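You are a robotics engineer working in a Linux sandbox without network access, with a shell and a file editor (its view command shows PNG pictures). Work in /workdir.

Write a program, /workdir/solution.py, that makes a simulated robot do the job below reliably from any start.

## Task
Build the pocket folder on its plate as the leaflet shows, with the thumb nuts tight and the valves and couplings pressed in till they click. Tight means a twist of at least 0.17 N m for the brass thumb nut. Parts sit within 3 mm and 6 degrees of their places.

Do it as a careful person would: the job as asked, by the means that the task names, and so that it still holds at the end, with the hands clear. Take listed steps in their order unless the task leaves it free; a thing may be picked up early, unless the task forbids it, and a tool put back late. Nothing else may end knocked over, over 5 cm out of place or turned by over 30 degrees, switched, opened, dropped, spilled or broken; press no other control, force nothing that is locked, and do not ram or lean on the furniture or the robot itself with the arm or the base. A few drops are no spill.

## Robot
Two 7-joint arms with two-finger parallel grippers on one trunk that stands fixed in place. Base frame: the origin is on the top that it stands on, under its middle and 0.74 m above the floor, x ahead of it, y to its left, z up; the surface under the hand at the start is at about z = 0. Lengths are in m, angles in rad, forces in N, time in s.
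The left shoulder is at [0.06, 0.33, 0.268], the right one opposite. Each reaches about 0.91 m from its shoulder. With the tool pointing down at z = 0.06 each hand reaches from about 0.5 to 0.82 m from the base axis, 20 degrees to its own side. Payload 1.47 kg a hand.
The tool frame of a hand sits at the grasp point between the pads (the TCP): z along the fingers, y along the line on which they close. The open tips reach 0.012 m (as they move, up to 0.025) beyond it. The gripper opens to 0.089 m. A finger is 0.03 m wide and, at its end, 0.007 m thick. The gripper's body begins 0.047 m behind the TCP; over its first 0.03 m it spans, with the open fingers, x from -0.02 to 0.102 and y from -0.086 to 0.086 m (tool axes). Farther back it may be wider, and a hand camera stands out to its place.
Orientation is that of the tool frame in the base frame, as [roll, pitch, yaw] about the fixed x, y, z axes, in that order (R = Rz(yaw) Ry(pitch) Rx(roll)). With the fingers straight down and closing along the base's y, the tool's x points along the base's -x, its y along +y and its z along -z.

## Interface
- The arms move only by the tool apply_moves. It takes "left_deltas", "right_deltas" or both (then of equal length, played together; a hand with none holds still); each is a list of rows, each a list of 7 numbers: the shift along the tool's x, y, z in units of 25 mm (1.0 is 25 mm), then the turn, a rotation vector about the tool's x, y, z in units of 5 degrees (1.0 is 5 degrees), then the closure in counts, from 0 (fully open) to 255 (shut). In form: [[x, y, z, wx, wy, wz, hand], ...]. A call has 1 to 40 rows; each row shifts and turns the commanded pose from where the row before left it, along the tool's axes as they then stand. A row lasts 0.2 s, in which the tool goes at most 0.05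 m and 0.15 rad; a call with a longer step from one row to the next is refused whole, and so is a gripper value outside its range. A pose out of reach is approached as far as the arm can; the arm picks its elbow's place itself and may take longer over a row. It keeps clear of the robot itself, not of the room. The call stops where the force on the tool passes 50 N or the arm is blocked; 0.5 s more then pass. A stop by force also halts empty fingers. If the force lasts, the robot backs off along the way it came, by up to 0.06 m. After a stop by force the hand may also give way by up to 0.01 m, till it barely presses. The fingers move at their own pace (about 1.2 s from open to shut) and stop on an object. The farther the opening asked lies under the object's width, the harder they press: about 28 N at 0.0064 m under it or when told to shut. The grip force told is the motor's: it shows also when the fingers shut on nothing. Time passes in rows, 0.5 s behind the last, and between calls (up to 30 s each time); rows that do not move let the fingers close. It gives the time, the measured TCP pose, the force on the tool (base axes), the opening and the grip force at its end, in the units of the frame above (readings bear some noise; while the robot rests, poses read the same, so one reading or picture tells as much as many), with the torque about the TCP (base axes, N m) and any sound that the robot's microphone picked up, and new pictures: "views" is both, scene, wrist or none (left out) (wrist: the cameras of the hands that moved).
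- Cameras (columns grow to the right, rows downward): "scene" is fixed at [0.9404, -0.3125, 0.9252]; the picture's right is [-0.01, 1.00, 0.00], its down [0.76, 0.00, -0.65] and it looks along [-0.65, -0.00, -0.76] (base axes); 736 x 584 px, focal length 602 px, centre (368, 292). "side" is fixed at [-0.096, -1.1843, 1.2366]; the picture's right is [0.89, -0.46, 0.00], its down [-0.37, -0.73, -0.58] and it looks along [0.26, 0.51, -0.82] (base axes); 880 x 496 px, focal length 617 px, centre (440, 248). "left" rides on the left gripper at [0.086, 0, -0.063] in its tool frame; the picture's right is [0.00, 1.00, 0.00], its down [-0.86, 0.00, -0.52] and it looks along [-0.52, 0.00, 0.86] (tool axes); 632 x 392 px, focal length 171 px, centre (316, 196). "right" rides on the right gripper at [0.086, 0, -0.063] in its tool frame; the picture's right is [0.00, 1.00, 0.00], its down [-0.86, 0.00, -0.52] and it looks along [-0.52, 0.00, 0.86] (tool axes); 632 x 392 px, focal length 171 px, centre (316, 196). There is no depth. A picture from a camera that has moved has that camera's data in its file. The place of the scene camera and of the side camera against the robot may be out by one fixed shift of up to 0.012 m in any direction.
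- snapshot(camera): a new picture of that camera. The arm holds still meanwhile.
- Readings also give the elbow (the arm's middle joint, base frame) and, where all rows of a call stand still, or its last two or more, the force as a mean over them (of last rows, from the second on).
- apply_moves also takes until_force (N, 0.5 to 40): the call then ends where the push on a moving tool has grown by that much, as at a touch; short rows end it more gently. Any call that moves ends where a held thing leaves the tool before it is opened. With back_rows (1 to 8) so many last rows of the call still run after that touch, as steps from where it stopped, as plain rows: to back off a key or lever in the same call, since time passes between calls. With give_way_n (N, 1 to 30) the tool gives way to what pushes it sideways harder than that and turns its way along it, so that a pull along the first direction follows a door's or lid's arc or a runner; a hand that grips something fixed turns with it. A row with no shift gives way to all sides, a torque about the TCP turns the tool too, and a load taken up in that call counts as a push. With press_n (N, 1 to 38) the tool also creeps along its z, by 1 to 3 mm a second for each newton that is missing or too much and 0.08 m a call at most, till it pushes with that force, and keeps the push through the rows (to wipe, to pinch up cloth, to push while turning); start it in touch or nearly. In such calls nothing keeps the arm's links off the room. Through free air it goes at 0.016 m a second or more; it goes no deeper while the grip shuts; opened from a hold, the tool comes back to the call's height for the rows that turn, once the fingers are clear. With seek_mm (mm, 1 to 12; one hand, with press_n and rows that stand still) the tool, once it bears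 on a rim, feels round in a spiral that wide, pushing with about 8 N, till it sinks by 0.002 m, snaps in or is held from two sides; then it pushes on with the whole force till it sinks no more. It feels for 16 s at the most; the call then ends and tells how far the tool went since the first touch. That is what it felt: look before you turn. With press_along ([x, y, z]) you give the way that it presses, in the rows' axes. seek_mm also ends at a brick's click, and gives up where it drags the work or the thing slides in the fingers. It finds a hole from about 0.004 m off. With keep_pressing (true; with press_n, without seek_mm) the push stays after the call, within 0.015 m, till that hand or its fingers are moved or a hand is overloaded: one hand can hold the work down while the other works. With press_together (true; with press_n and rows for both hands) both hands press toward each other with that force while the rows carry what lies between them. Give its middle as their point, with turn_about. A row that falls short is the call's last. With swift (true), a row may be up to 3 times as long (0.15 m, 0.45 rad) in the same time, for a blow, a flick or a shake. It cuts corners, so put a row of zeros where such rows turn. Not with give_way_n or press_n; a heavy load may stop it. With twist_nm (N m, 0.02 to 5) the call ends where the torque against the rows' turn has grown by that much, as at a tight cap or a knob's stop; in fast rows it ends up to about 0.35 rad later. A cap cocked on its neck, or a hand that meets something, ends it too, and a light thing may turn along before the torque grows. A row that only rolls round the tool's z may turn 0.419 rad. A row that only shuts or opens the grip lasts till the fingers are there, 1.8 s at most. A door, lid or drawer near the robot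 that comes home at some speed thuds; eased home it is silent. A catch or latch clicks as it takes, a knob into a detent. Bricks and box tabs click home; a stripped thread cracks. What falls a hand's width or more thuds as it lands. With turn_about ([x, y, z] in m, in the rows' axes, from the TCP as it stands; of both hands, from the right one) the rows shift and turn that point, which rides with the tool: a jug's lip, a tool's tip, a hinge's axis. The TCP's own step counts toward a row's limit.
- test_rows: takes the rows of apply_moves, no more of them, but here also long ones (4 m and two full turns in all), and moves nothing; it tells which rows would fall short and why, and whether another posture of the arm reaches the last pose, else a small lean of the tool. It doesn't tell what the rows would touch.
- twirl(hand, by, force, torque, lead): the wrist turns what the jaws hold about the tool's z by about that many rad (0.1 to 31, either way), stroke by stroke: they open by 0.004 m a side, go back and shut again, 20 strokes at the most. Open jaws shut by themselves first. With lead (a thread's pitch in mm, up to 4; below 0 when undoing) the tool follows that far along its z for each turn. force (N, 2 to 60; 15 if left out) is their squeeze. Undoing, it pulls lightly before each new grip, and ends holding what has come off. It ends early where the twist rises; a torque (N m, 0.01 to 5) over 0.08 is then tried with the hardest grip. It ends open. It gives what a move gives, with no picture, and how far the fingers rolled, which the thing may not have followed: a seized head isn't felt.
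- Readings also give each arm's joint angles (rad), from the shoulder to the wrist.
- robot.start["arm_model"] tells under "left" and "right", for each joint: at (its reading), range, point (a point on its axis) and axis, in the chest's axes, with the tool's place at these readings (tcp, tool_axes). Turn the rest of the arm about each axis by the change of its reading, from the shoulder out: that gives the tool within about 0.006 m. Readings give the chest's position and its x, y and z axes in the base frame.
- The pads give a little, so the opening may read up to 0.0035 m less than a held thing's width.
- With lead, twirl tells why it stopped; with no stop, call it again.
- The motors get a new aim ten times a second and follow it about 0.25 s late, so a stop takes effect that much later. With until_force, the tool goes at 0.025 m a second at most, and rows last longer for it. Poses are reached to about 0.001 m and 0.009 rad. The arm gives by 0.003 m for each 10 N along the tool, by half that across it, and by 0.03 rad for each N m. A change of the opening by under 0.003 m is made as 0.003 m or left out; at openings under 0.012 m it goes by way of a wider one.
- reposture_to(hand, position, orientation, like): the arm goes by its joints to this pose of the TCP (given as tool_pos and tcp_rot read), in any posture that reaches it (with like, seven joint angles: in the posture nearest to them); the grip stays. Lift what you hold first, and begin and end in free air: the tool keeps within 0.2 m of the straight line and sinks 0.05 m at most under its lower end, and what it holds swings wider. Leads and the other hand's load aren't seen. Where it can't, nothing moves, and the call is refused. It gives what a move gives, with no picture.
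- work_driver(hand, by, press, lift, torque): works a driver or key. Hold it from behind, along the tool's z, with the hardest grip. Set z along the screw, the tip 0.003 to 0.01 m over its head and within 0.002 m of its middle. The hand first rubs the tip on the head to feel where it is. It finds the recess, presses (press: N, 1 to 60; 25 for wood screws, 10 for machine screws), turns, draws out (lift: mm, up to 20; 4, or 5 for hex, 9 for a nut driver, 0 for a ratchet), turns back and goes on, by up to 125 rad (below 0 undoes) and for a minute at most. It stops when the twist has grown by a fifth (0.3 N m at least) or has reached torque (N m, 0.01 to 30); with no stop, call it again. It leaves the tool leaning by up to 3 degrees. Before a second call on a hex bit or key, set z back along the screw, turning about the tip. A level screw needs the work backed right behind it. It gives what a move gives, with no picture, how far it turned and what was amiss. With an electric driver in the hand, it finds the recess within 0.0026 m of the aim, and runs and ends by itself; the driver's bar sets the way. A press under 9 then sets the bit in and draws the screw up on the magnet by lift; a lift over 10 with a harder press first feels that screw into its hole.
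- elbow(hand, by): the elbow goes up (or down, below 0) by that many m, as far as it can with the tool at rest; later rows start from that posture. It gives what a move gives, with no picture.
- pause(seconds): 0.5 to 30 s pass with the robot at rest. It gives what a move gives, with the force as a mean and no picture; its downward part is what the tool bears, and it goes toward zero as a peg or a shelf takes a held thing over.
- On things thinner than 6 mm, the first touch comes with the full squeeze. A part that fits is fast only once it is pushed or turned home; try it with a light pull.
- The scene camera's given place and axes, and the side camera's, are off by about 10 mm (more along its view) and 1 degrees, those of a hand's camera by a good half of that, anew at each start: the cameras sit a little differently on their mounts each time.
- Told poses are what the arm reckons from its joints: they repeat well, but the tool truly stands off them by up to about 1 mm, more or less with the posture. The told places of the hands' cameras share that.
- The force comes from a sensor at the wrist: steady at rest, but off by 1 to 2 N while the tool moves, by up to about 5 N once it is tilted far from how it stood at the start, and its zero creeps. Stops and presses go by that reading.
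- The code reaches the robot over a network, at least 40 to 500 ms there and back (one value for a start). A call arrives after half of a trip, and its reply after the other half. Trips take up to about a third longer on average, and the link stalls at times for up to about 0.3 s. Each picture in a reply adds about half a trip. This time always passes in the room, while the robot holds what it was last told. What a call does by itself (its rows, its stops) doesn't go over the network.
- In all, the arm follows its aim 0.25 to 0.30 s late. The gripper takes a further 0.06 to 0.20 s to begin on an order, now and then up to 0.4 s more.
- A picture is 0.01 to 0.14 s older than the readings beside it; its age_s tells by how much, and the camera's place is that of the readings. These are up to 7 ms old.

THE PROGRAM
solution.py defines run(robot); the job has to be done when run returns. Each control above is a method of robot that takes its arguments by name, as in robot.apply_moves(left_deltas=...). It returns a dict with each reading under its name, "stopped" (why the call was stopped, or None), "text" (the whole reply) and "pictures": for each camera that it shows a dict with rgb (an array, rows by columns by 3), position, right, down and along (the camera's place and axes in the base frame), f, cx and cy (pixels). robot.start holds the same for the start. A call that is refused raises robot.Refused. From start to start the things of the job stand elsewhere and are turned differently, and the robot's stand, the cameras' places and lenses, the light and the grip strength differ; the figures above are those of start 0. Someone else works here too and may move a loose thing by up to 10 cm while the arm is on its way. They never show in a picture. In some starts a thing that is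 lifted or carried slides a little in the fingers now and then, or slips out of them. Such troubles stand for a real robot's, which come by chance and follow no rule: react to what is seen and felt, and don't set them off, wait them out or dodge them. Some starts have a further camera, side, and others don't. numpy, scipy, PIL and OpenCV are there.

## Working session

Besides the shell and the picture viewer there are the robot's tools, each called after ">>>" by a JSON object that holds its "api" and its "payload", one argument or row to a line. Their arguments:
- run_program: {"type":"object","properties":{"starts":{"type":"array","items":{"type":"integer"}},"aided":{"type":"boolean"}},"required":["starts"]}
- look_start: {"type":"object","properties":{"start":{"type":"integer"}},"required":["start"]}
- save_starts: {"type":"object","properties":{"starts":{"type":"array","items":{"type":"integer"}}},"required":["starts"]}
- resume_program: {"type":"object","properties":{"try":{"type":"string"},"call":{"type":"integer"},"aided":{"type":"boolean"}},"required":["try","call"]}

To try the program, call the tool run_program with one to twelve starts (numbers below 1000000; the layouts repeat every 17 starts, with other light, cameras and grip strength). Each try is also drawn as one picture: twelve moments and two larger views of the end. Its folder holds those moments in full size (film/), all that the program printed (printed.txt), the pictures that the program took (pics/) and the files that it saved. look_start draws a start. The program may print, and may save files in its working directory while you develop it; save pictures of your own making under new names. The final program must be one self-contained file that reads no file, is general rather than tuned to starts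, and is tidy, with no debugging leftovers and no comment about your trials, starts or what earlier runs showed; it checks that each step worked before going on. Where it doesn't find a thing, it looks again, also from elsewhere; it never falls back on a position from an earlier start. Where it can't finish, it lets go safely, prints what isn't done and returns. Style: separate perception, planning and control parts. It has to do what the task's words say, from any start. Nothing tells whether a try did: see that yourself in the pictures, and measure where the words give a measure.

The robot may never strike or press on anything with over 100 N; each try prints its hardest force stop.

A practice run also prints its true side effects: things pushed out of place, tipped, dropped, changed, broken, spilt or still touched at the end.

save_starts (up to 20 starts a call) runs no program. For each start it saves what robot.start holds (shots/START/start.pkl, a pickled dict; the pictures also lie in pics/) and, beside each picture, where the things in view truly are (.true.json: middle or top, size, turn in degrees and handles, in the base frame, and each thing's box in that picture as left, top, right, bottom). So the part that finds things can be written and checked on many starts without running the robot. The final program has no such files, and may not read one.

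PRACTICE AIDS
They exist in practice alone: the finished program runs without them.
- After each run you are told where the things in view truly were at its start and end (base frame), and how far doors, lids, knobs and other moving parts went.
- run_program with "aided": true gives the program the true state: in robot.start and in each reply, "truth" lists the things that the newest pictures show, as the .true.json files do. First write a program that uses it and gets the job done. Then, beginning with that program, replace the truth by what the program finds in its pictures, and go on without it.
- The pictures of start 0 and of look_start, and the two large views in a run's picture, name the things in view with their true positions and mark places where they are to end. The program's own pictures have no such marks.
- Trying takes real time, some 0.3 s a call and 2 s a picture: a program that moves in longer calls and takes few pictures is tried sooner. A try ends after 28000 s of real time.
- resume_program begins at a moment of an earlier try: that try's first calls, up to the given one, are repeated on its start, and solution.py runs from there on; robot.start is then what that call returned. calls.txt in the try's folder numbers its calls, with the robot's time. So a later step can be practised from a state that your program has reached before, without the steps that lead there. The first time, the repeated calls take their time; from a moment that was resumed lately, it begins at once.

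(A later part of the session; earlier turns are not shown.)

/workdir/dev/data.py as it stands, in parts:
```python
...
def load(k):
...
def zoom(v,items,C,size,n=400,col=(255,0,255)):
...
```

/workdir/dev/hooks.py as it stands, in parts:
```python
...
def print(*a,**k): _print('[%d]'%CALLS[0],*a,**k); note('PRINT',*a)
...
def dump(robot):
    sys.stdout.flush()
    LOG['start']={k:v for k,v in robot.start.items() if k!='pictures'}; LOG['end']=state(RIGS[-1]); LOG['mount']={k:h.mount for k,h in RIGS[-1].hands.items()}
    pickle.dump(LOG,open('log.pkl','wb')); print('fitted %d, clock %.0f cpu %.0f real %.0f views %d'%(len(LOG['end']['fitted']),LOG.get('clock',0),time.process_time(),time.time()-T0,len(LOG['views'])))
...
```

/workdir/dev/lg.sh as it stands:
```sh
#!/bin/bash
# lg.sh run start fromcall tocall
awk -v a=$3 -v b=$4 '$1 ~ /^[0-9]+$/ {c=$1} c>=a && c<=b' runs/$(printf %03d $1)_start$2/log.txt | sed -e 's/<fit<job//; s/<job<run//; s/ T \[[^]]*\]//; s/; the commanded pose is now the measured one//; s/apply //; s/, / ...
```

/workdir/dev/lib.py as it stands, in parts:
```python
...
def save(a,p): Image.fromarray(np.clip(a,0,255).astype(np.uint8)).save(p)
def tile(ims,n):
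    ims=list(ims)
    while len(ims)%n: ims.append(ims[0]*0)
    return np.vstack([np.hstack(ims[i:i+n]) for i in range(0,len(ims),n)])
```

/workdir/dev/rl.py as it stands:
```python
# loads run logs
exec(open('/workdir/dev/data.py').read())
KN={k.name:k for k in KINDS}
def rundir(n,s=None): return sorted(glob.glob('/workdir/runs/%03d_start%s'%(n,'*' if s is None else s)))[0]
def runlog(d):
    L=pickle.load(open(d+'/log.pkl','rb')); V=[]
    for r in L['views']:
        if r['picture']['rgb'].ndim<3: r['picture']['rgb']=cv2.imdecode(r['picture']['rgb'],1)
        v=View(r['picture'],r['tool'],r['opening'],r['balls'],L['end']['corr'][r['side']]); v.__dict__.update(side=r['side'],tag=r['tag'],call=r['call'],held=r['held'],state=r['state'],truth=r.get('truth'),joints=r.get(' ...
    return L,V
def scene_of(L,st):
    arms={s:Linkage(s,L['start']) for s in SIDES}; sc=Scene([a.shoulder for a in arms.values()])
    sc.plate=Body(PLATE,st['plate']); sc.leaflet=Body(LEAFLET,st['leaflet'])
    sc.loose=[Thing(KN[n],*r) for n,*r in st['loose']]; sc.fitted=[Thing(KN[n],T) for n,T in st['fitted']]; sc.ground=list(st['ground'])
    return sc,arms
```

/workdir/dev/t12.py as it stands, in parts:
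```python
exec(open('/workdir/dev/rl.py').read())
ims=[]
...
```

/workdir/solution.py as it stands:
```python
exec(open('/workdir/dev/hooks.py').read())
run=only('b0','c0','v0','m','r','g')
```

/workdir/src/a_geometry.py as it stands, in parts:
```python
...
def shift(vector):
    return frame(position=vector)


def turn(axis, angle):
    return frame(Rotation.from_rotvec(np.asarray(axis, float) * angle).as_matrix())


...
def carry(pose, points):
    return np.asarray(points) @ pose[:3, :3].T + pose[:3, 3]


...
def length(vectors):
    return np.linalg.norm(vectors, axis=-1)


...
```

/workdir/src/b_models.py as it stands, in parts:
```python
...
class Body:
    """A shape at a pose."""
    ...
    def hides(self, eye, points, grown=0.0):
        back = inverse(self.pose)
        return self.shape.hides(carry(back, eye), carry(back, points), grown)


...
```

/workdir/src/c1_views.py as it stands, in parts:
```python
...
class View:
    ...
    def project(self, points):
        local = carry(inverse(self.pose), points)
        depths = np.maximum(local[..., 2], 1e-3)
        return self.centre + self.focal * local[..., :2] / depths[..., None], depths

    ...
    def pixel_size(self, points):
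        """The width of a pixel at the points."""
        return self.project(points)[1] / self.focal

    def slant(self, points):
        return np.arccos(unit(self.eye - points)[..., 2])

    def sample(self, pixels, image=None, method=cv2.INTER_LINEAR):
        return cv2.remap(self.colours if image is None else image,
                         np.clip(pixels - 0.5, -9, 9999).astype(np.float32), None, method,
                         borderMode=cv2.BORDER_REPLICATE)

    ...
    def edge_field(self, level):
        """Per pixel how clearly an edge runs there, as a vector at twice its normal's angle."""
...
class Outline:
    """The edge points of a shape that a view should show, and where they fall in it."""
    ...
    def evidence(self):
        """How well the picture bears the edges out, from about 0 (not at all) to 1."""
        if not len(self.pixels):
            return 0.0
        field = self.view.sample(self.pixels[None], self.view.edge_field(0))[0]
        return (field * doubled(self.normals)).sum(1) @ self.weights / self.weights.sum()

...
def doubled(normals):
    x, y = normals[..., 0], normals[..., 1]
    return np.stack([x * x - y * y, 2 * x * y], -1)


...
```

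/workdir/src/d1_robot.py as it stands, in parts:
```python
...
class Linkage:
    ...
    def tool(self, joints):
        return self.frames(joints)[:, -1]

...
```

View /tmp/a.png

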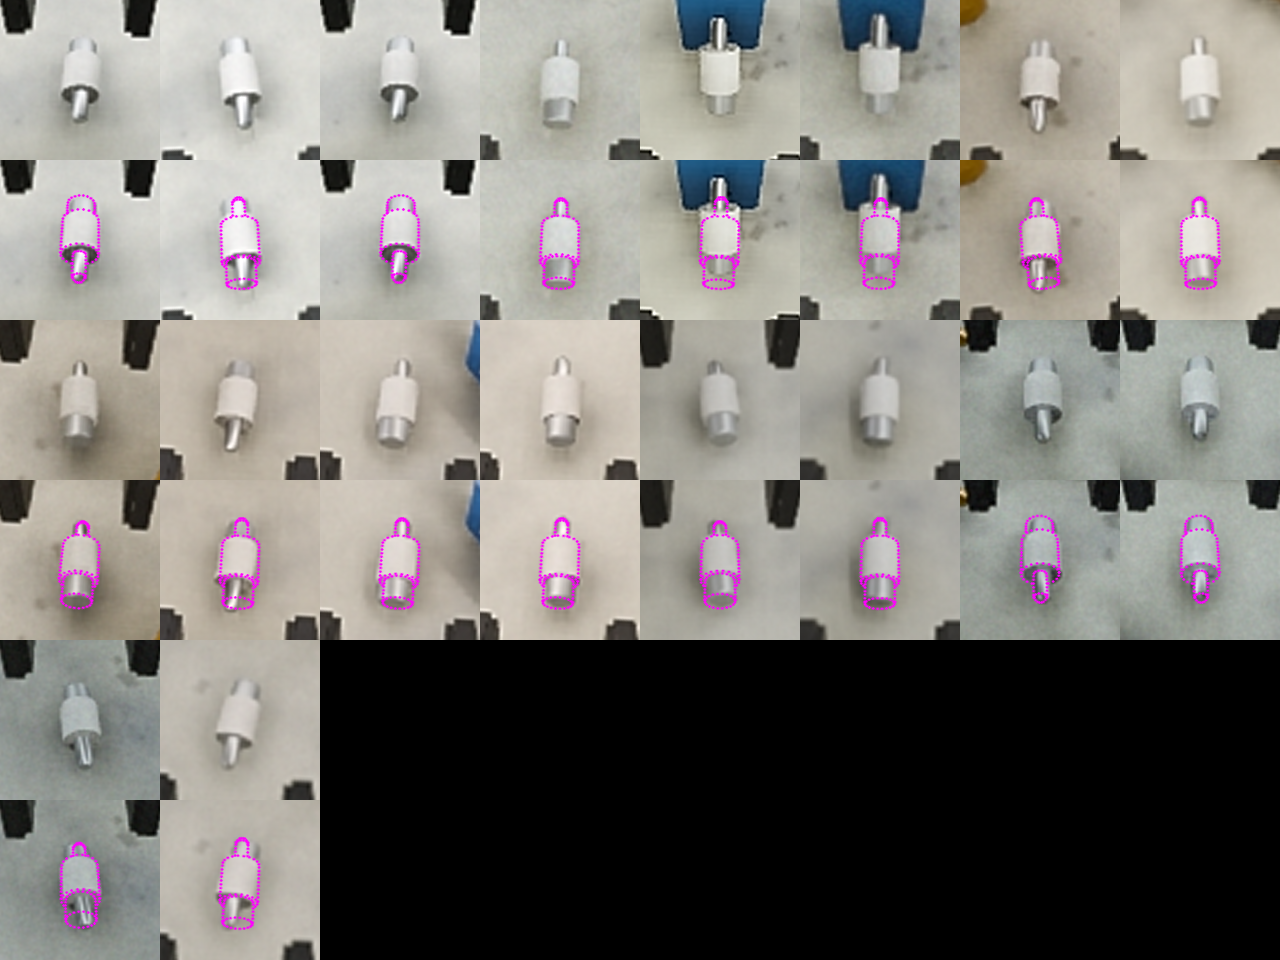

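```bash
cd /workdir; cat > dev/t13.py <<'E'
# valve data set: joint fits in both directions
exec(open('/workdir/dev/rl.py').read())
def flipped(T): return T@shift((0,0,15.7*MM))@turn(X,np.pi)
out=[];ims=[]
for d in sorted(glob.glob('runs/023_*')+glob.glob('runs/018_*')):
    L,V=runlog(d); sts=[v.state for v in V if '_take' in v.tag]; st=sts[0] if sts else L['end']
    last=min([v.call for v in V if v.held and v.held[0]=='valve']+[1e9])
    for nm,T,ev,px,sup in st['loose']:
        if nm!='valve' or sup<6: continue
        C=carry(T,VALVE.shape.middle)
        vs=[v for v in V if v.call<last and v.pixel_size(C)<1.9*MM and v.slant(C)<55*DEG and Outline(v,VALVE.shape,T).share>0.9]
        vs=sorted(vs,key=lambda v:v.pixel_size(C))
        if not vs: continue
        P=[fit(vs[:6],VALVE.shape,t) for t in (T,flipped(T))]
        E=np.array([[Outline(v,VALVE.shape,p).evidence() for p in P] for v in vs]); b=E[:6].sum(0).argmax()
        print(len(out),d[-2:],np.round(C[:2],3),len(vs),'flip' if b else '',np.round(E[:6].mean(0),2),'px %.1f'%(vs[0].pixel_size(C)/MM))
        v=max(vs[:4],key=lambda v:Outline(v,VALVE.shape,P[b]).evidence()/v.pixel_size(C))
        g=np.arange(80)/80*0.05-0.025; a=P[b][:3,2]; r=np.cross(a,Z)
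        im=np.clip(v.sample(v.project(carry(P[b],VALVE.shape.middle)+g[None,:,None]*r-g[:,None,None]*a)[0],method=cv2.INTER_CUBIC),0,255).astype(np.uint8).copy(); im=cv2.resize(im,(120,120)); cv2.putText(im,str(len(out)),(2,14),0,0.5,(255,0,0)); ims.append(im)
        out.append((d,P[b],[V.index(v) for v in vs]))
pickle.dump(out,open('data/valves.pkl','wb')); save(tile(ims,10),'/tmp/a.png')
E
OMP_NUM_THREADS=1 python dev/t13.py | awk '{printf "%s | ", $0} NR%2==0 {print ""}'
```

```text
0 34 [ 0.522 -0.492] 4  [0.37 0.32] px 1.5 | 1 34 [ 0.132 -0.629] 3  [0.14 0.14] px 1.4 | 
2 34 [ 0.789 -0.395] 2  [0.3  0.23] px 1.4 | 3 35 [ 0.328 -0.589] 7  [0.37 0.28] px 1.2 | 
4 35 [ 0.201 -0.584] 6 flip [0.34 0.36] px 1.0 | 5 35 [ 0.77  -0.253] 1  [0.39 0.35] px 1.4 | 
6 36 [ 0.149 -0.004] 8 flip [0.28 0.35] px 0.9 | 7 36 [0.034 0.086] 3  [0.38 0.34] px 0.9 | 
8 36 [-0.038 -0.105] 2  [0.49 0.38] px 1.4 | 9 37 [0.515 0.006] 9  [0.37 0.31] px 1.1 | 
10 37 [ 0.438 -0.017] 10  [0.22 0.2 ] px 1.0 | 11 37 [ 0.296 -0.204] 3  [0.4  0.31] px 1.0 | 
12 37 [ 0.353 -0.214] 3  [0.46 0.37] px 1.0 | 13 38 [0.61  0.031] 2  [0.45 0.31] px 1.4 | 
14 38 [0.519 0.158] 6  [0.34 0.26] px 1.1 | 15 38 [0.185 0.098] 10  [0.31 0.29] px 1.0 | 
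16 38 [0.155 0.024] 4  [0.32 0.3 ] px 1.0 | 17 39 [ 0.411 -0.504] 8  [0.38 0.34] px 1.1 | 
18 39 [ 0.525 -0.585] 3  [0.38 0.33] px 1.5 | 19 39 [ 0.4   -0.772] 1  [0.49 0.45] px 1.4 | 
20 39 [ 0.244 -0.78 ] 1  [0.41 0.38] px 1.4 | 21 40 [0.51  0.036] 6 flip [0.29 0.3 ] px 1.5 | 
22 40 [0.12  0.085] 4  [0.39 0.39] px 1.3 | 23 40 [ 0.569 -0.017] 2  [0.44 0.38] px 1.5 | 
24 40 [0.518 0.272] 7  [0.37 0.29] px 1.3 | 25 41 [0.074 0.072] 7  [0.23 0.19] px 1.3 | 
26 41 [0.313 0.051] 5  [0.37 0.31] px 1.2 | 27 41 [0.044 0.199] 7  [0.33 0.29] px 1.1 | 
28 41 [0.522 0.01 ] 4  [0.28 0.25] px 1.5 | 29 41 [ 0.577 -0.38 ] 2  [0.26 0.15] px 1.3 | 
30 42 [ 0.227 -0.067] 7  [0.41 0.37] px 1.1 | 31 42 [0.505 0.12 ] 9  [0.29 0.28] px 1.0 | 
32 42 [ 0.372 -0.208] 2  [0.43 0.42] px 1.4 | 33 42 [ 0.101 -0.154] 3  [0.4  0.35] px 1.5 | 
34 43 [ 0.26  -0.228] 15  [0.45 0.39] px 0.9 | 35 43 [ 0.294 -0.1  ] 11  [0.38 0.3 ] px 1.0 | 
36 43 [ 0.324 -0.258] 13 flip [0.02 0.02] px 0.9 | 37 43 [ 0.364 -0.476] 5  [0.43 0.35] px 1.0 | 
38 44 [ 0.337 -0.128] 9  [0.31 0.29] px 1.3 | 39 44 [ 0.475 -0.16 ] 7  [0.3  0.28] px 1.0 | 
40 44 [ 0.175 -0.41 ] 4  [0.38 0.31] px 1.0 | 41 45 [0.517 0.162] 8 flip [0.46 0.47] px 0.9 | 
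42 45 [0.51  0.085] 10  [0.34 0.29] px 1.0 | 43 45 [ 0.191 -0.19 ] 4  [0.45 0.35] px 0.6 | 
44 45 [ 0.137 -0.069] 7  [0.44 0.38] px 0.8 | 45 46 [0.511 0.329] 8  [0.44 0.32] px 0.7 | 
46 46 [0.523 0.058] 5 flip [0.25 0.3 ] px 1.1 | 47 46 [0.209 0.03 ] 7  [0.41 0.35] px 0.9 | 
48 46 [ 0.468 -0.125] 3  [0.31 0.22] px 1.0 | 49 46 [ 0.578 -0.381] 1  [0.39 0.24] px 1.4 | 
50 47 [ 0.185 -0.427] 2 flip [0.3  0.34] px 1.5 | 51 47 [ 0.113 -0.222] 6 flip [0.34 0.34] px 1.1 | 
52 47 [ 0.329 -0.373] 3 flip [0.22 0.29] px 1.5 | 53 47 [ 0.106 -0.083] 8  [0.36 0.29] px 1.1 | 
54 48 [ 0.138 -0.082] 7 flip [0.23 0.23] px 1.3 | 55 48 [ 0.279 -0.043] 8  [0.41 0.31] px 0.9 | 
56 48 [0.492 0.026] 8  [0.27 0.18] px 1.2 | 57 48 [ 0.349 -0.229] 1  [0.44 0.32] px 1.4 | 
58 49 [ 0.325 -0.095] 8  [0.42 0.34] px 0.8 | 59 49 [ 0.491 -0.017] 9 flip [0.31 0.33] px 1.1 | 
60 49 [ 0.352 -0.16 ] 5 flip [0.23 0.29] px 0.6 | 61 49 [0.033 0.079] 6  [ 0.03 -0.02] px 1.2 | 
62 50 [ 0.363 -0.236] 5  [0.42 0.37] px 0.9 | 63 50 [ 0.401 -0.303] 2  [0.46 0.4 ] px 0.9 | 
64 50 [ 0.219 -0.245] 5  [0.46 0.41] px 0.8 | 
```

View /tmp/a.png

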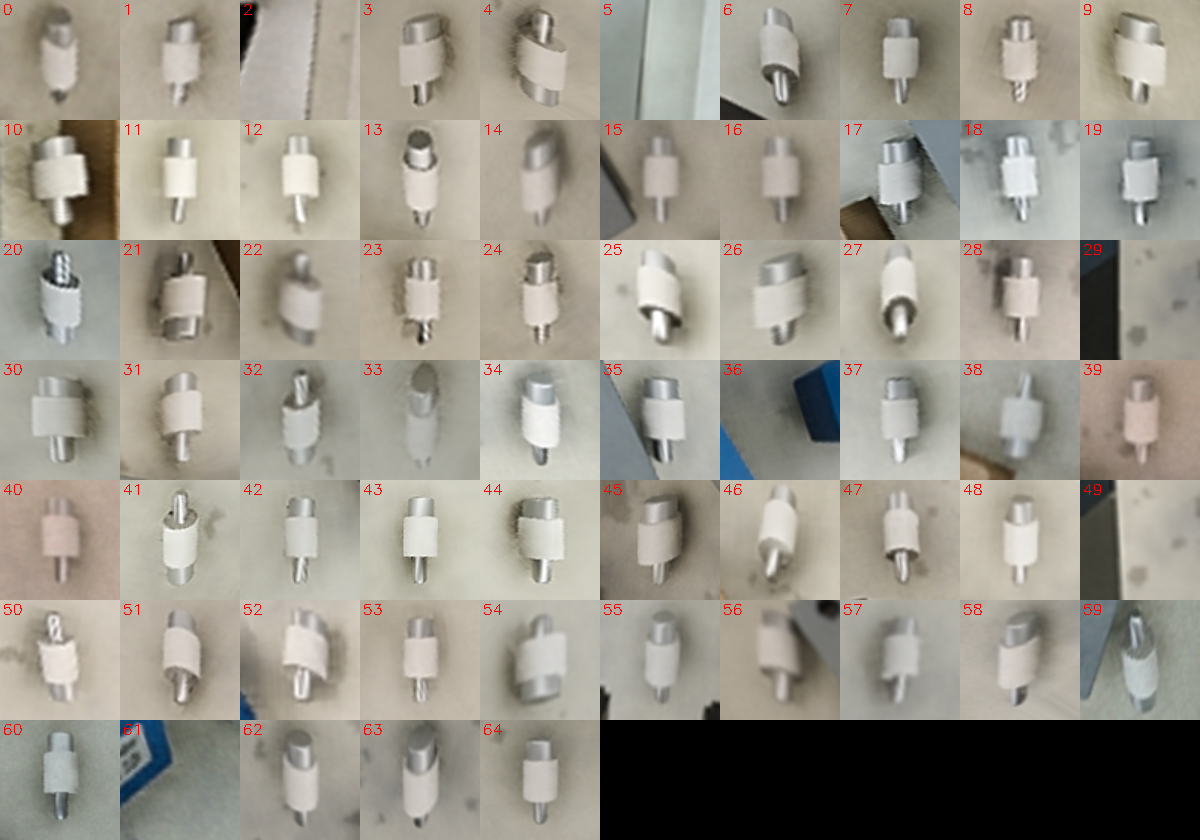

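```bash
cd /workdir; W=150; export W; dev/lg.sh 23 45 124 141; echo; dev/lg.sh 23 48 174 192; echo;  dev/lg.sh 23 45 322 340
```

```text
124 snap right _line_up<_install<fit view 25
   # measure_in_hand ev 0.65 (was 0.65) moved [-0.2 -0.  -0.2  0.  -0.2  0. ]
   # measure_seated ev 0.73 [-0.   0.1 -0.1 -0.  -0.   0.2]
125 276s r reach<_line_up<_install [357.4 294.4  85.6] F [-1.7,-0.3,0.8] w 0.0139
126 278s r touch<_lower<_insert [358.2 295.5  77.4] F [-1.7,-0.5,1.8] w 0.0139 stopped in row 7 (right hand): the force on the tool changed by as much
   # _lower height 7.5 off [ 0.  -0.7  7.5 -0.  -0.2 -0.1]
127 296s r feel_for_hole<_insert<_install [358.8 296.4  70.4] F [-4.2,2.6,8.5] w 0.0136 the right tool went since the first touch: [0.0005,0.0004,-0.0
128 297s r feel_for_hole<_insert<_install [359.1 295.8  70.4] F [-3.3,3.8,4.1] w 0.0136
129 299s r touch<_lower<_insert [359.2 295.6  70.4] F [-4.2,2.4,7.7] w 0.0136
   # _lower height 0.8 off [ 0.5 -1.2  0.8  0.  -1.1  1.1]
130 300s r push_till_click<_insert<_install [359.2 295.5  70.3] F [-4.9,0.4,10.5] w 0.0136
131 302s r push_till_click<_insert<_install [359.3 295.5  70.2] F [-5.7,-1.3,13.1] w 0.0136
132 303s r push_till_click<_insert<_install [359.6 295.9  70. ] F [-6.3,-2.8,15.4] w 0.0139
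133 304s r push_till_click<_insert<_install [359.5 296.9  69.5] F [-6.8,-2.6,17.0] w 0.0139
134 306s r push_till_click<_insert<_install [359.6 297.6  68.1] F [-6.7,-1.8,18.5] w 0.0139
135 307s r push_till_click<_insert<_install [359.6 297.5  68. ] F [-7.1,-1.9,20.0] w 0.0139
136 309s r push_till_click<_insert<_install [359.6 297.5  68. ] F [-7.9,-3.9,22.8] w 0.0139
137 310s r push_till_click<_insert<_install [359.6 297.5  68. ] F [-8.8,-5.6,25.7] w 0.0139
138 312s r push_till_click<_insert<_install [359.6 297.5  67.9] F [-9.6,-7.5,28.6] w 0.0139
139 313s r push_till_click<_insert<_install [359.6 297.5  67.9] F [-10.5,-9.5,31.5] w 0.0139
140 314s r push_till_click<_insert<_install [359.6 297.5  67.9] F [-10.1,-10.3,33.9] w 0.0139
141 316s r push_till_click<_insert<_install [359.7 297.6  67.9] F [-12.1,-12.8,37.2] w 0.0139

174 snap right _line_up<_install<fit view 35
   # measure_in_hand ev 0.71 (was 0.59) moved [-2.9 -0.   1.9 -0.   4.   0.1]
   # measure_seated ev 0.71 [ 0.1 -0.2 -0.   0.  -0.  -0.2]
175 410s r reach<_line_up<_install [357.7 292.9  85.8] F [0.8,1.6,-0.6] w 0.0136
176 412s r touch<_lower<_insert [357.8 293.7  75.7] F [0.9,1.1,-0.1] w 0.0136 stopped in row 8 (right hand): the force on the tool changed by as much 
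   # _lower height 6.3 off [ 0.6 -0.6  6.3 -0.2 -0.3 -0.1]
177 414s r push_till_click<_insert<_install [357.5 293.6  75.9] F [0.2,0.4,3.1] w 0.0136
178 415s r push_till_click<_insert<_install [357.9 293.9  75.7] F [0.0,-0.1,5.1] w 0.0136
179 417s r push_till_click<_insert<_install [358.  293.9  75.5] F [-0.4,0.2,6.1] w 0.0136
180 418s r push_till_click<_insert<_install [357.8 294.   73.3] F [-0.8,0.1,6.7] w 0.0136
181 420s r push_till_click<_insert<_install [357.8 294.   73.2] F [-1.7,-1.5,9.1] w 0.0136
182 421s r push_till_click<_insert<_install [357.9 294.1  72.8] F [-2.1,-1.7,10.7] w 0.0136
183 423s r push_till_click<_insert<_install [358.  294.6  72.3] F [-2.3,-1.3,12.4] w 0.0141
184 425s r push_till_click<_insert<_install [358.1 295.5  71.8] F [-1.4,-1.2,13.2] w 0.0141
185 426s r push_till_click<_insert<_install [358.1 296.6  71.3] F [-1.4,-0.4,14.7] w 0.0141
186 428s r push_till_click<_insert<_install [358.3 297.5  70.4] F [-2.1,0.3,15.7] w 0.0141
187 429s r push_till_click<_insert<_install [358.2 298.   69.5] F [-2.4,0.5,17.0] w 0.0141
188 431s r push_till_click<_insert<_install [357.9 298.1  68.8] F [-2.3,1.1,18.2] w 0.0141
189 432s r push_till_click<_insert<_install [357.9 298.   68.8] F [-3.0,-0.7,20.8] w 0.0141
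190 434s r push_till_click<_insert<_install [357.9 298.   68.7] F [-3.7,-2.5,23.7] w 0.0141
191 435s r push_till_click<_insert<_install [357.9 298.   68.7] F [-4.6,-4.3,26.5] w 0.0141
192 437s r push_till_click<_insert<_install [358.  298.   68.6] F [-5.4,-6.1,29.5] w 0.0141

322 704s l reach<_take<fit [144.3 725.   59. ] F [0.2,-0.3,-0.5] w 0.0296
323 707s l reach<_take<fit [189.2 698.7  27.2] F [0.2,-0.1,-0.7] w 0.0296
324 709s l set_opening<squeeze<grasp [189.  698.9  27.4] F [0.1,-0.2,-0.4] w 0.0177
325 711s l reach<_take<fit [144.  724.3  59.5] F [0.5,-0.1,-1.2] w 0.0177
326 713s l lift<_take<fit [144.6 724.5 112.1] F [-0.1,-0.2,-1.0] w 0.0177
327 716s l repos travel<arrive<_bring [415.7 416.2 121.7] F [0.6,-0.2,-0.6] w 0.0177 q [-1.66,0.555,1.571,2.272,-0.614,1.274,-1.827]
328 718s l repos travel<arrive<_bring [430.4 218.7 126.4] F [0.4,-0.3,-1.2] w 0.0177 q [-1.689,0.794,1.948,2.779,-1.62,0.799,-1.655]
329 719s l reach<arrive<_bring [429.6 219.2 109.7] F [0.3,0.1,-0.9] w 0.0177
330 snap left _line_up<_install<fit view 51
   # measure_in_hand ev 0.52 (was 0.54) moved [-0.3 -0.1 -0.1  0.1 -0.2  0. ]
   # measure_seated ev 0.84 [-0.4  0.2  0.1  0.   0.  -0.1]
331 722s l reach<_line_up<_install [430.1 219.9  82.5] F [0.7,-0.1,-0.9] w 0.0177
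332 723s l touch<_lower<_insert [429.7 219.4  73.9] F [-0.1,0.3,-0.8] w 0.0177 stopped in row 5 (left hand): the force on the tool changed by as much 
   # _lower height 8.9 off [-0.7 -0.2  8.9  0.1  0.1  0. ]
333 741s l feel_for_hole<_insert<_install [427.4 218.4  67. ] F [2.8,2.7,7.6] w 0.018 the left tool went since the first touch: [-0.0031,-0.0007,-0.00
334 742s l feel_for_hole<_insert<_install [426.7 218.7  67.6] F [5.0,1.3,-1.3] w 0.018
335 744s l touch<_lower<_insert [426.8 218.7  67.6] F [0.4,0.3,-0.4] w 0.018 stopped in row 2 (left hand): the force on the tool changed by as much as
   # _lower height 3.1 off [-2.8 -1.3  3.1  0.4 -1.5 -1.4]
336 745s l push_till_click<_insert<_install [427.5 218.8  66.8] F [0.1,0.4,3.6] w 0.018
337 746s l push_till_click<_insert<_install [427.4 218.7  66.7] F [-1.8,2.2,10.1] w 0.018
338 748s l push_till_click<_insert<_install [427.4 218.7  66.6] F [-2.8,3.1,13.1] w 0.018
339 749s l push_till_click<_insert<_install [428.2 218.7  66.3] F [-2.8,3.8,17.1] w 0.018
340 751s l push_till_click<_insert<_install [429.6 218.7  65.3] F [-2.2,4.6,20.7] w 0.018
```

```bash
cd /workdir; grep -h "heard" runs/023_*/log.txt | sed -e 's/ T \[[^]]*\]//' | cut -c1-200; export W=210; dev/lg.sh 23 48 192 206;  dev/lg.sh 23 45 127 127; dev/lg.sh 23 45 141 152; grep -l "snap" data/*.pkl runs/0*/printed.txt | head
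```

```text
192 437s r push_till_click<_insert<_install [358.  298.   68.6] F [-5.4,-6.1,29.5] w 0.0141
193 438s r push_till_click<_insert<_install [358.  298.   68.6] F [-6.3,-7.7,32.3] w 0.0141
194 440s r push_till_click<_insert<_install [358.  298.1  68.6] F [-7.2,-9.3,35.2] w 0.0141
195 442s r push_till_click<_insert<_install [358.  297.6  69.1] F [0.8,2.1,0.3] w 0.0141
196 443s r _install<fit [356.8 293.3  70. ] F [1.3,5.4,-2.8] w 0.0136
197 445s r reach<_install<fit [357.6 292.6  99.2] F [0.9,2.0,-2.2] w 0.0136
198 snap right _line_up<_install<fit view 36
   # measure_in_hand ev 0.31 (was -0.03) moved [-1.7  0.   1.1 -0.  14.3  0. ]
   # measure_seated ev 0.21 [ 0.2  0.1 -0.   0.   0.  -0. ]
199 448s r reach<_line_up<_install [360.  288.2  87.8] F [1.1,-3.6,4.0] w 0.0136
200 449s r reach<_line_up<_install [360.  288.6  87.9] F [1.6,-9.5,9.1] w 0.0136
201 451s r touch<_lower<_insert [359.5 288.4  87.7] F [0.1,1.1,-0.3] w 0.0136 stopped in row 3 (right hand): the force on the tool changed by as much as was asked; the commanded pose now lies on the row's line,
   # _lower height 18.8 off [-2.8 -1.7 18.8  0.1  0.1  0.3]
202 452s r _install<fit [358.7 290.   90.6] F [0.9,-1.1,-0.2] w 0.0136
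203 454s r reach<_install<fit [356.8 292.   99.7] F [0.9,1.7,-2.0] w 0.0136
204 snap right _line_up<_install<fit view 37
   # measure_in_hand ev 0.37 (was 0.09) moved [ 3.5 -0.  -1.4  0.   1.7  0. ]
   # measure_seated ev -0.17 [-0.1  0.4  0.  -0.   0.   0.2]
205 456s r reach<_line_up<_install [357.3 292.4  94. ] F [1.1,1.9,-1.5] w 0.0136 stopped in row 2 (right hand): the force on the tool passed its limit at 50 N (the readings are from after the stop)
PRINT valve: the right hand met something on its way
206 457s r lift<recover<fit [356.7 291.7 130.4] F [0.7,1.9,-1.8] w 0.0136
PRINT SKIP v0 the valve can't be laid down
PRINT ost recent call last):
  File "<string>",line 73,in job
  File "/workdir/src/f_fitter.py",line 25,in fit
    self.recover(setback)
    ~~~~~~~~~~~~^^^^^^^^^
  File "/workdir/src/f_fitter.py",line 199,in recover
    self._put_away(hand)
    ~~~~~~~~~~~~~~^^^^^^
  File "/workdir/src/f_fitter.py",line 215,in _put_away
    raise Hopeless(f"the {hand.held.kind.name} can't be laid down")
<run_path>.Hopeless: the valve can't be laid down

During handling of the above exception,another exception occurred:

Traceback (most recent call last):
  File "<string>",line 63,in run
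  File "<string>",line 75,in job
  File "/workdir/src/f_fitter.py",line 199,in recover
    self._put_away(hand)
    ~~~~~~~~~~~~~~^^^^^^
  File "/workdir/src/f_fitter.py",line 215,in _put_away
    raise Hopeless(f"the {hand.held.kind.name} can't be laid down")
<run_path>.Hopeless: the valve can't be laid down

PRINT fitted 2,clock 457 cpu 75 real 559 views 38
127 296s r feel_for_hole<_insert<_install [358.8 296.4  70.4] F [-4.2,2.6,8.5] w 0.0136 the right tool went since the first touch: [0.0005,0.0004,-0.0068]
141 316s r push_till_click<_insert<_install [359.7 297.6  67.9] F [-12.1,-12.8,37.2] w 0.0139
142 317s r push_till_click<_insert<_install [359.6 297.6  67.8] F [-11.9,-14.3,39.7] w 0.0139
143 319s r push_till_click<_insert<_install [359.6 297.6  67.8] F [-12.9,-16.2,42.8] w 0.0139
144 320s r push_till_click<_insert<_install [359.6 296.4  68.3] F [-4.1,1.6,5.7] w 0.0139
145 322s r _install<fit [358.4 294.1  68.6] F [-1.6,5.9,0.0] w 0.0139
146 324s r reach<_install<fit [358.9 293.4  99.5] F [-2.9,0.8,-1.0] w 0.0139
147 326s r reach<_install<fit [357.6 295.7 101.8] F [-1.5,-1.1,-0.3] w 0.0139
148 snap right _line_up<_install<fit view 26
   # measure_in_hand ev 0.38 (was 0.04) moved [-4.8 -0.1 -1.1  0.   3.6  0.1]
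   # measure_seated ev 0.16 [ 0.  -0.6  0.   0.   0.   0.6]
149 328s r reach<_line_up<_install [360.9 291.4  90.4] F [-1.5,-6.9,9.2] w 0.0139
150 329s r reach<_line_up<_install [361.7 291.3  88.5] F [-0.8,-11.8,16.6] w 0.0139
151 331s r touch<_lower<_insert [360.9 291.8  89.1] F [-3.8,-1.9,3.4] w 0.0139 stopped in row 3 (right hand): the force on the tool changed by as much as was asked; the commanded pose now lies on the row's line
   # _lower height 23.0 off [-0.4 -3.3 23.  -0.3 -0.6  0. ]
152 332s r _install<fit [358.4 292.3  90.8] F [-2.1,1.7,-0.2] w 0.0139
data/17.pkl
data/18.pkl
data/20.pkl
data/22.pkl
data/24.pkl
data/27.pkl
data/29.pkl
data/32.pkl
data/33.pkl
runs/010_start3/printed.txt
```

```bash
cd /workdir; grep -n -B22 -A6 "heard" runs/010_start3/printed.txt | cut -c1-190 | head -70; cat runs/010_start3/solution.py | head -60
```

```text
1- 294.7 right press3 [358.  103.9  75.4] F [-0.1, -0.3, 2.9] T [0.03, -0.08, 0.06] w 0.0139 28.3  None []
2- 296.7 right press5 [358.2 103.8  74.7] F [-0.3, -0.8, 4.8] T [-0.04, -0.05, 0.04] w 0.0139 28.0  None []
3- 299.2 right press8 [358.1 103.9  74. ] F [-0.6, -1.4, 7.4] T [-0.1, -0.06, 0.05] w 0.0139 27.6  None []
4- 301.2 right press11 [357.9 104.   71.5] F [-1.2, -2.8, 11.2] T [-0.19, -0.06, 0.05] w 0.0139 27.5  None []
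5- 303.2 right press14 [358.  103.8  71. ] F [0.9, -0.6, 12.9] T [-0.18, -0.13, 0.09] w 0.0139 27.8  None []
6- 305.7 right press17 [358.1 104.1  70.7] F [0.6, -1.3, 17.0] T [-0.28, -0.09, 0.07] w 0.0139 28.3  None []
7- 307.7 right press20 [358.2 104.4  70. ] F [0.7, -1.7, 19.0] T [-0.34, -0.1, 0.08] w 0.0139 28.1  None []
8: 309.7 right press25 [358.  104.5  66.9] F [-0.1, -3.6, 24.6] T [-0.35, -0.03, 0.07] w 0.0139 27.7  None ['heard: snap']
9- 311.7 right press30 [358.  104.7  66.8] F [-0.4, -5.5, 31.0] T [-0.5, 0.02, 0.05] w 0.0139 28.6  None []
10-['stopped', 'text', 'clock', 'left_tool_pos', 'left_tcp_rot', 'left_contact_force', 'left_mean force', 'left_torque', 'left_grip_width', 'left_gripper_force', 'left_joint angles', 'left_e
11- 314.0 right grip [358.  104.9  66.8] F [-0.7, 0.1, 1.2] T [0.1, -0.07, 0.05] w 0.0229 0.2 [ 0.2 -0.  -0.1  2.   0.   0. ] None []
12- 315.8 right go [357.6 102.9 112.3] F [-0.7, -0.3, 0.8] T [0.09, -0.09, 0.06] w 0.0229 0.1 [ 6.1 -0.3 13.3  9.8 12.   2.5] None []
exec(open('/workdir/dev/ex.py').read())
def run(robot):
    last=[robot.pause(seconds=0.5)]; R=H(robot,'right',last,255)
    along=[float(v) for v in R.pose[:3,:3].T@-Z]
    for f in (3,5,8,11,14,17,20,25,30):
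        o=R.hold(6,'press%d'%f,press_n=f,press_along=along)
        if f in (5,14,30): R.shot('p%d'%f)
    print([k for k in o])
    R.grip(0.022); R.go(up(R.pose,0.06)); R.shot('after')
```

```bash
cd /workdir; cat > dev/t12.py <<'E'
exec(open('/workdir/dev/rl.py').read())
ims=[]
for s,I in ((48,(35,36,37)),(45,(25,26,27)),(45,(51,52,53))):
    L,V=runlog(rundir(23,s))
    for i in I:
        v=V[i]; T=v.tool@v.held[1]; ims.append(zoom(v,[],carry(T,(0,0,0)),0.1,300))
save(tile(ims,3),'/tmp/a.png')
E
OMP_NUM_THREADS=1 python dev/t12.py
```

```text
(no output)
```

View /tmp/a.png

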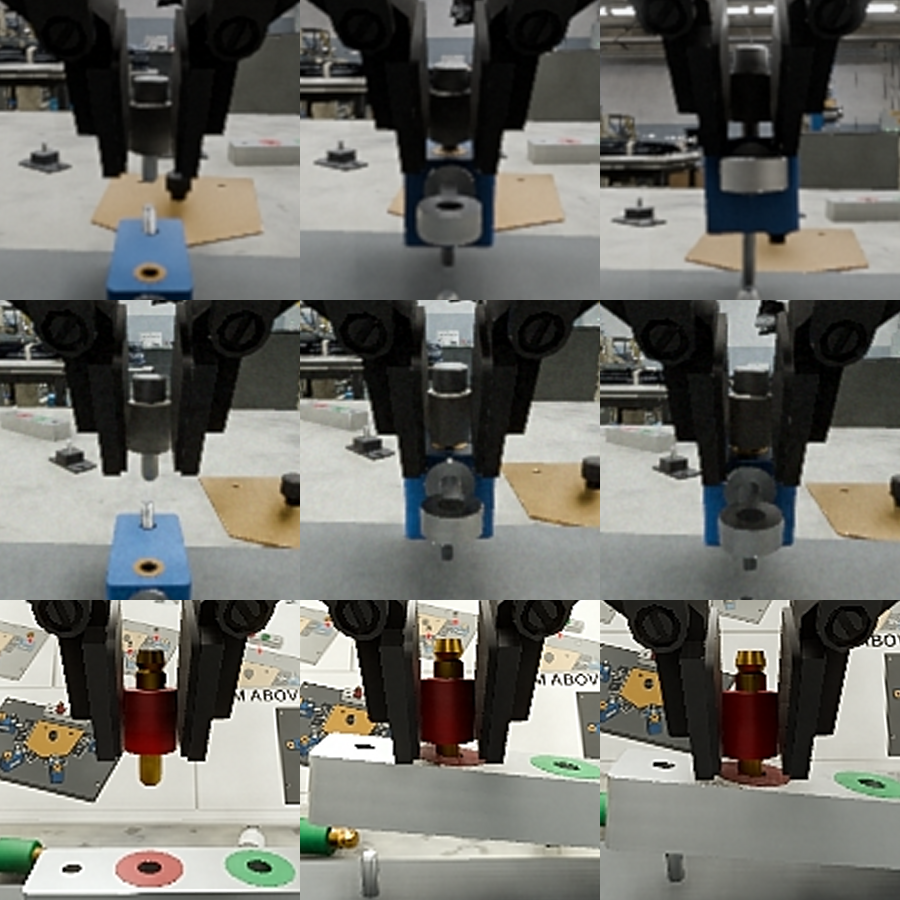

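```bash
cd /workdir; cat > dev/t14.py <<'E'
exec(open('/workdir/dev/rl.py').read())
def flipped(T): return T@shift((0,0,15.7*MM))@turn(X,np.pi)
D=pickle.load(open('data/valves.pkl','rb')); cache={}; out=[]
for k,(d,T,idx) in enumerate(D):
    if k in (2,5,29,36,49,61): continue
    if k in (4,20,21,22,32,38,41,50,54,59): T=flipped(T)
    if d not in cache: cache={d:runlog(d)}
    V=cache[d][1]; vs=[V[i] for i in idx]; T=fit(vs[:6],VALVE.shape,T)
    for v in vs:
        out.append((k,d,V.index(v),T))
pickle.dump(out,open('data/valves2.pkl','wb')); print(len(out))
E
OMP_NUM_THREADS=1 python dev/t14.py; cat > dev/t15.py <<'E'
exec(open('/workdir/dev/rl.py').read())
def flipped(T): return T@shift((0,0,15.7*MM))@turn(X,np.pi)
def items():
    cache={}
    for k,d,i,T in pickle.load(open('data/valves2.pkl','rb')):
        if d not in cache: cache={d:runlog(d)}
        yield k,cache[d][1][i],T
def strength(o,sel,reach=0.8):
    v=o.view; st=np.arange(-reach-1,reach+1.01,0.25); P=o.pixels[sel]; N=o.normals[sel]
    if not len(P): return 0
    ac=P[:,None]+st[:,None]*N[:,None]; al=N[:,None,::-1]*(0.7,-0.7)
    pr=sum(v.sample(ac+k*al,method=cv2.INTER_CUBIC) for k in (-1,0,1))/(3*v.white)
    s=length(pr[:,8:]-pr[:,:-8]).max(1)/3**.5
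    return np.average(np.sqrt(s),weights=o.weights[sel]+1e-9)
def excl(v,a,b,grow):
    o=Outline(v,VALVE.shape,a); P=carry(a,o.local); far=v.eye+(P-v.eye)*1.5
    sel=~Body(VALVE.shape,b).hides(v.eye,far,grow); return o,sel
if __name__=='__main__':
  R=[]
  for k,v,T in items():
    C=carry(T,VALVE.shape.middle); px=v.pixel_size(C); P=[fit([v],VALVE.shape,t) for t in (T,flipped(T))]
    e=[Outline(v,VALVE.shape,p).evidence() for p in P]; r=[k,px/MM,np.degrees(v.slant(C)),e[0]-e[1]]
    for g in (0.5,1.2):
        s=[strength(*excl(v,P[i],P[1-i],g*px)) for i in (0,1)]; r.append(s[0]-s[1])
        s=[np.mean([strength(*excl(v,*((p,flipped(p)) if i==j else (flipped(p),p)),g*px)) for j,p in enumerate(P)]) for i in (0,1)]; r.append(s[0]-s[1])
    R.append(r)
  R=np.array(R); np.save('/tmp/R.npy',R)
  for lo,hi in ((0,.95),(.95,1.2),(1.2,1.5),(1.5,2)):
    for a,b in ((0,25),(25,40),(40,60)):
        m=(R[:,1]>lo)&(R[:,1]<=hi)&(R[:,2]>a)&(R[:,2]<=b); print(lo,hi,a,b,m.sum(),(R[m,3:]<=0).sum(0))
E
OMP_NUM_THREADS=1 python dev/t15.py
```

```text
336
0 0.95 0 25 4 [0 0 0 0 0]
0 0.95 25 40 7 [3 0 1 1 0]
0 0.95 40 60 7 [1 0 0 0 0]
0.95 1.2 0 25 18 [0 0 1 0 1]
0.95 1.2 25 40 10 [3 0 0 0 0]
0.95 1.2 40 60 18 [2 0 0 0 0]
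1.2 1.5 0 25 16 [5 1 0 1 1]
1.2 1.5 25 40 43 [13  4  3  1  2]
1.2 1.5 40 60 88 [23 12 16 11  6]
1.5 2 0 25 1 [0 0 0 0 0]
1.5 2 25 40 29 [14  5  5  4  4]
1.5 2 40 60 95 [30 17 24 24 29]
```

```bash
cd /workdir; cat > dev/t16.py <<'E'
# per-edge evidence on valves
exec(open('/workdir/dev/t15.py').read().split("if __name__")[0])
G={}
for k,v,T in items():
    C=carry(T,VALVE.shape.middle)
    if v.pixel_size(C)>1.6*MM: continue
    T=fit([v],VALVE.shape,T); o=Outline(v,VALVE.shape,T)
    f=(v.sample(o.pixels[None],v.edge_field(0))[0]*doubled(o.normals)).sum(1)
    z=np.round(o.local[:,2]/MM,1); r=np.round(length(o.local[:,:2])/MM); hz=carry(T,o.local)[:,2]
    for zz,rr,ff,w,h in zip(z,r,f,o.weights,hz):
        key=('rim',zz,rr) if zz in (-11,-9.5,0,15.7,24) else ('side',rr,'low' if h<0.007-0.3*rr*MM else 'high' if h>0.007+0.3*rr*MM else 'mid')
        G.setdefault(key,[]).append((ff,w))
for k in sorted(G,key=str):
    a=np.array(G[k]); print(k,'%.2f'%np.average(a[:,0],weights=a[:,1]),'w %.0f'%a[:,1].sum())
E
OMP_NUM_THREADS=1 python dev/t16.py
```

```text
('rim', np.float64(-11.0), np.float64(1.0)) 0.17 w 956
('rim', np.float64(-9.5), np.float64(2.0)) -0.08 w 1563
('rim', np.float64(0.0), np.float64(2.0)) 0.03 w 499
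('rim', np.float64(0.0), np.float64(7.0)) 0.41 w 2830
('rim', np.float64(15.7), np.float64(5.0)) 0.13 w 955
('rim', np.float64(15.7), np.float64(7.0)) 0.30 w 2323
('rim', np.float64(24.0), np.float64(5.0)) 0.40 w 2139
('side', np.float64(2.0), 'high') 0.48 w 912
('side', np.float64(2.0), 'low') 0.48 w 870
('side', np.float64(2.0), 'mid') 0.53 w 752
('side', np.float64(5.0), 'high') 0.34 w 860
('side', np.float64(5.0), 'low') 0.22 w 819
('side', np.float64(5.0), 'mid') 0.29 w 573
('side', np.float64(7.0), 'high') 0.73 w 2110
('side', np.float64(7.0), 'low') 0.67 w 1888
('side', np.float64(7.0), 'mid') 0.66 w 2012
```

```bash
cd /workdir; export W=190; for s in 43 44 45 46 47 48 49 50; do echo $s $(grep -c REFUSED runs/023_start$s/log.txt); done | xargs; dev/lg.sh 23 44 100 126 | uniq -f1 | head -40; dev/lg.sh 23 47 349 367 | head -30
```

```text
43 7 44 39 45 5 46 0 47 76 48 0 49 0 50 0
100 267s r repos travel<look<look_at [ 154.1 -278.3  127. ] F [-3.8,0.5,-1.5] w 0.0888 q [1.744,-0.768,-1.264,2.709,-0.407,1.688,-2.569]
101 269s r look<look_at<search [ 154.2 -278.4  127.1] F [-3.7,0.6,-1.7] w 0.0888
102 snap right look<look_at<search view 24
103 275s r repos travel<look<look_at [  -6.4 -539.8  124.1] F [1.4,-0.4,0.3] w 0.0888 q [-0.963,-0.689,-0.908,2.723,-0.469,1.286,-2.365]
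104 276s r repos travel<look<look_at [ -81.9 -558.9  148.3] F [1.9,0.3,0.6] w 0.0888 q [-1.347,-0.499,-1.031,2.569,-0.009,1.203,-2.236]
105 278s r look<look_at<search [ -81.5 -559.   148.3] F [2.0,0.4,0.7] w 0.0888
106 snap right look<look_at<search view 25
   # search False lacks [('valve',1)] cpu 34.8
   # _plan long bar left c5.8 tilt-0 op12 at [0.264 0.385 0.013]
107 282s r repos travel<park<use [ -71.  -546.4  145.2] F [1.8,0.4,0.7] w 0.0888 q [-1.335,-0.56,-1.105,2.601,-0.01,1.227,-2.375]
108 286s r repos travel<park<use [  60.2 -700.4  380.2] F [0.4,0.4,0.4] w 0.0888 q [-1.777,-0.353,0.161,1.951,0.059,1.539,-0.054]
109 288s l set_opening<_take<fit [ 60.  699.8 379.7] F [0.2,0.5,-0.2] w 0.034
110 291s l repos travel<arrive<_take [337.5 790.5 414.5] F [0.1,0.5,0.1] w 0.034 q [-1.36,-0.36,0.365,2.279,-1.393,0.396,0.714]
111 293s l repos travel<arrive<_take [457.4 570.8 242. ] F [0.3,0.2,0.0] w 0.034 q [-1.445,-0.379,0.684,2.468,-1.948,-0.213,0.935]
112 295s l repos travel<arrive<_take [265.6 386.8 115.1] F [0.3,0.6,-0.1] w 0.034 q [-1.487,-0.391,0.983,2.618,-2.677,-0.798,1.33]
113 296s l reach<arrive<_take [265.9 387.2  74.8] F [0.1,0.4,-0.1] w 0.034
114 snap left _take<fit view 26
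   # confirm True ev 0.79 sup 584 [0.2624 0.3847 0.0134] cpu 1.2
115 300s l reach<_take<fit [265.2 386.6  74.8] F [0.0,0.4,0.0] w 0.034
116 303s l reach<_take<fit [264.5 386.   30.2] F [0.2,0.5,-0.2] w 0.034
117 305s l set_opening<squeeze<grasp [264.7 386.   30.2] F [0.5,0.7,-0.2] w 0.0221
118 307s l reach<_take<fit [265.  386.2  75.4] F [0.4,0.3,-1.8] w 0.0221
119 309s l lift<_take<fit [264.9 386.4 115.1] F [-0.1,0.5,-1.7] w 0.0221
120 REFUSED reposture_to travel<arrive<_bring it found no way there; nothing [0.508 0.335 0.203] [-0.96 -0.59  0.99  2.71 -0.95  0.06  0.65]
121 REFUSED reposture_to travel<arrive<_bring it found no way there; nothing [0.496 0.353 0.182] [-1.06 -0.58  1.    2.73 -1.13 -0.03  0.71]
122 REFUSED reposture_to travel<arrive<_bring it found no way there; nothing [0.508 0.335 0.203] [-0.96 -0.59  0.99  2.71 -0.95  0.06  0.65]
123 REFUSED reposture_to travel<arrive<_bring it found no way there; nothing [0.496 0.353 0.182] [-1.06 -0.58  1.    2.73 -1.13 -0.03  0.71]
124 312s l repos travel<arrive<_bring [331.2 325.1  95.2] F [0.2,0.7,-1.3] w 0.0221 q [-1.368,-0.463,1.105,2.656,-2.342,-0.639,1.222]
125 REFUSED reposture_to travel<arrive<_bring it found no way there; nothing [0.497 0.31  0.193] [-0.86 -0.6   1.02  2.73 -0.81  0.16  0.63]
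PRINT long bar: the left arm found no way
126 315s l lift<recover<fit [330.9 325.6 121.6] F [0.2,0.5,-1.6] w 0.0221
349 706s r lift<recover<fit [ 479.6 -398.5  109.9] F [0.1,0.0,0.3] w 0.026
350 708s r repos travel<look<look_at [ 500.7 -363.1  101.7] F [0.0,0.0,0.4] w 0.026 q [-0.152,0.34,0.302,2.016,-0.55,1.223,2.552]
351 709s r look<look_at<recover [ 500.4 -363.4  101.8] F [0.0,-0.2,0.1] w 0.026
352 snap right look<look_at<recover view 55
   # _plan RELAY valve right c4.7 tilt0 op12 at [ 0.387 -0.444  0.007] cpu 4.1
353 722s r repos travel<arrive<_take [ 388.  -443.9  111.3] F [-0.2,-0.1,0.3] w 0.026 q [-0.316,-0.218,-0.019,2.642,-0.002,0.716,-0.853]
354 724s r reach<arrive<_take [ 388.  -443.1   71.2] F [0.2,-0.2,0.4] w 0.026
355 snap right _take<fit view 56
   # confirm True ev 0.51 sup 88 [ 0.3869 -0.445   0.007 ] cpu 1.1
356 726s r reach<_take<fit [ 388.  -444.2   71.2] F [0.0,0.1,0.1] w 0.026
357 729s r reach<_take<fit [ 387.8 -444.1   26.5] F [-0.2,0.0,0.4] w 0.026
358 731s r set_opening<squeeze<grasp [ 387.8 -444.1   26.5] F [-0.2,0.1,0.5] w 0.014
359 732s r reach<_take<fit [ 388.2 -444.1   71.6] F [-0.2,0.0,-0.1] w 0.014
360 734s r lift<_take<fit [ 388.  -444.3  111.6] F [0.0,0.0,0.3] w 0.014
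361 736s r repos travel<arrive<_bring [ 481.6 -164.2  203. ] F [-0.1,0.3,-0.2] w 0.014 q [-0.209,-0.318,0.438,2.655,-1.333,-0.038,-0.222]
362 REFUSED reposture_to travel<arrive<_bring it found no way there; nothing [ 0.16  -0.16   0.112] [-0.12 -0.42  0.91  2.67 -2.67 -0.8   0.4 ]
363 REFUSED reposture_to travel<arrive<_bring it found no way there; nothing [ 0.209 -0.115  0.13 ] [-0.14 -0.46  0.87  2.61 -2.58 -0.7   0.45]
364 REFUSED reposture_to travel<arrive<_bring it found no way there; nothing [ 0.16  -0.16   0.112] [-0.12 -0.42  0.91  2.67 -2.67 -0.8   0.4 ]
365 REFUSED reposture_to travel<arrive<_bring it found no way there; nothing [ 0.209 -0.115  0.13 ] [-0.14 -0.46  0.87  2.61 -2.58 -0.7   0.45]
366 738s r repos travel<arrive<_bring [ 477.8 -180.4  199.9] F [-0.2,0.0,0.2] w 0.014 q [-0.255,-0.321,0.398,2.676,-1.398,-0.122,-0.239]
367 REFUSED reposture_to travel<arrive<_bring it found no way there; nothing [ 0.16  -0.16   0.112] [-0.12 -0.42  0.91  2.67 -2.67 -0.8   0.4 ]
PRINT valve: the right arm found no way
```

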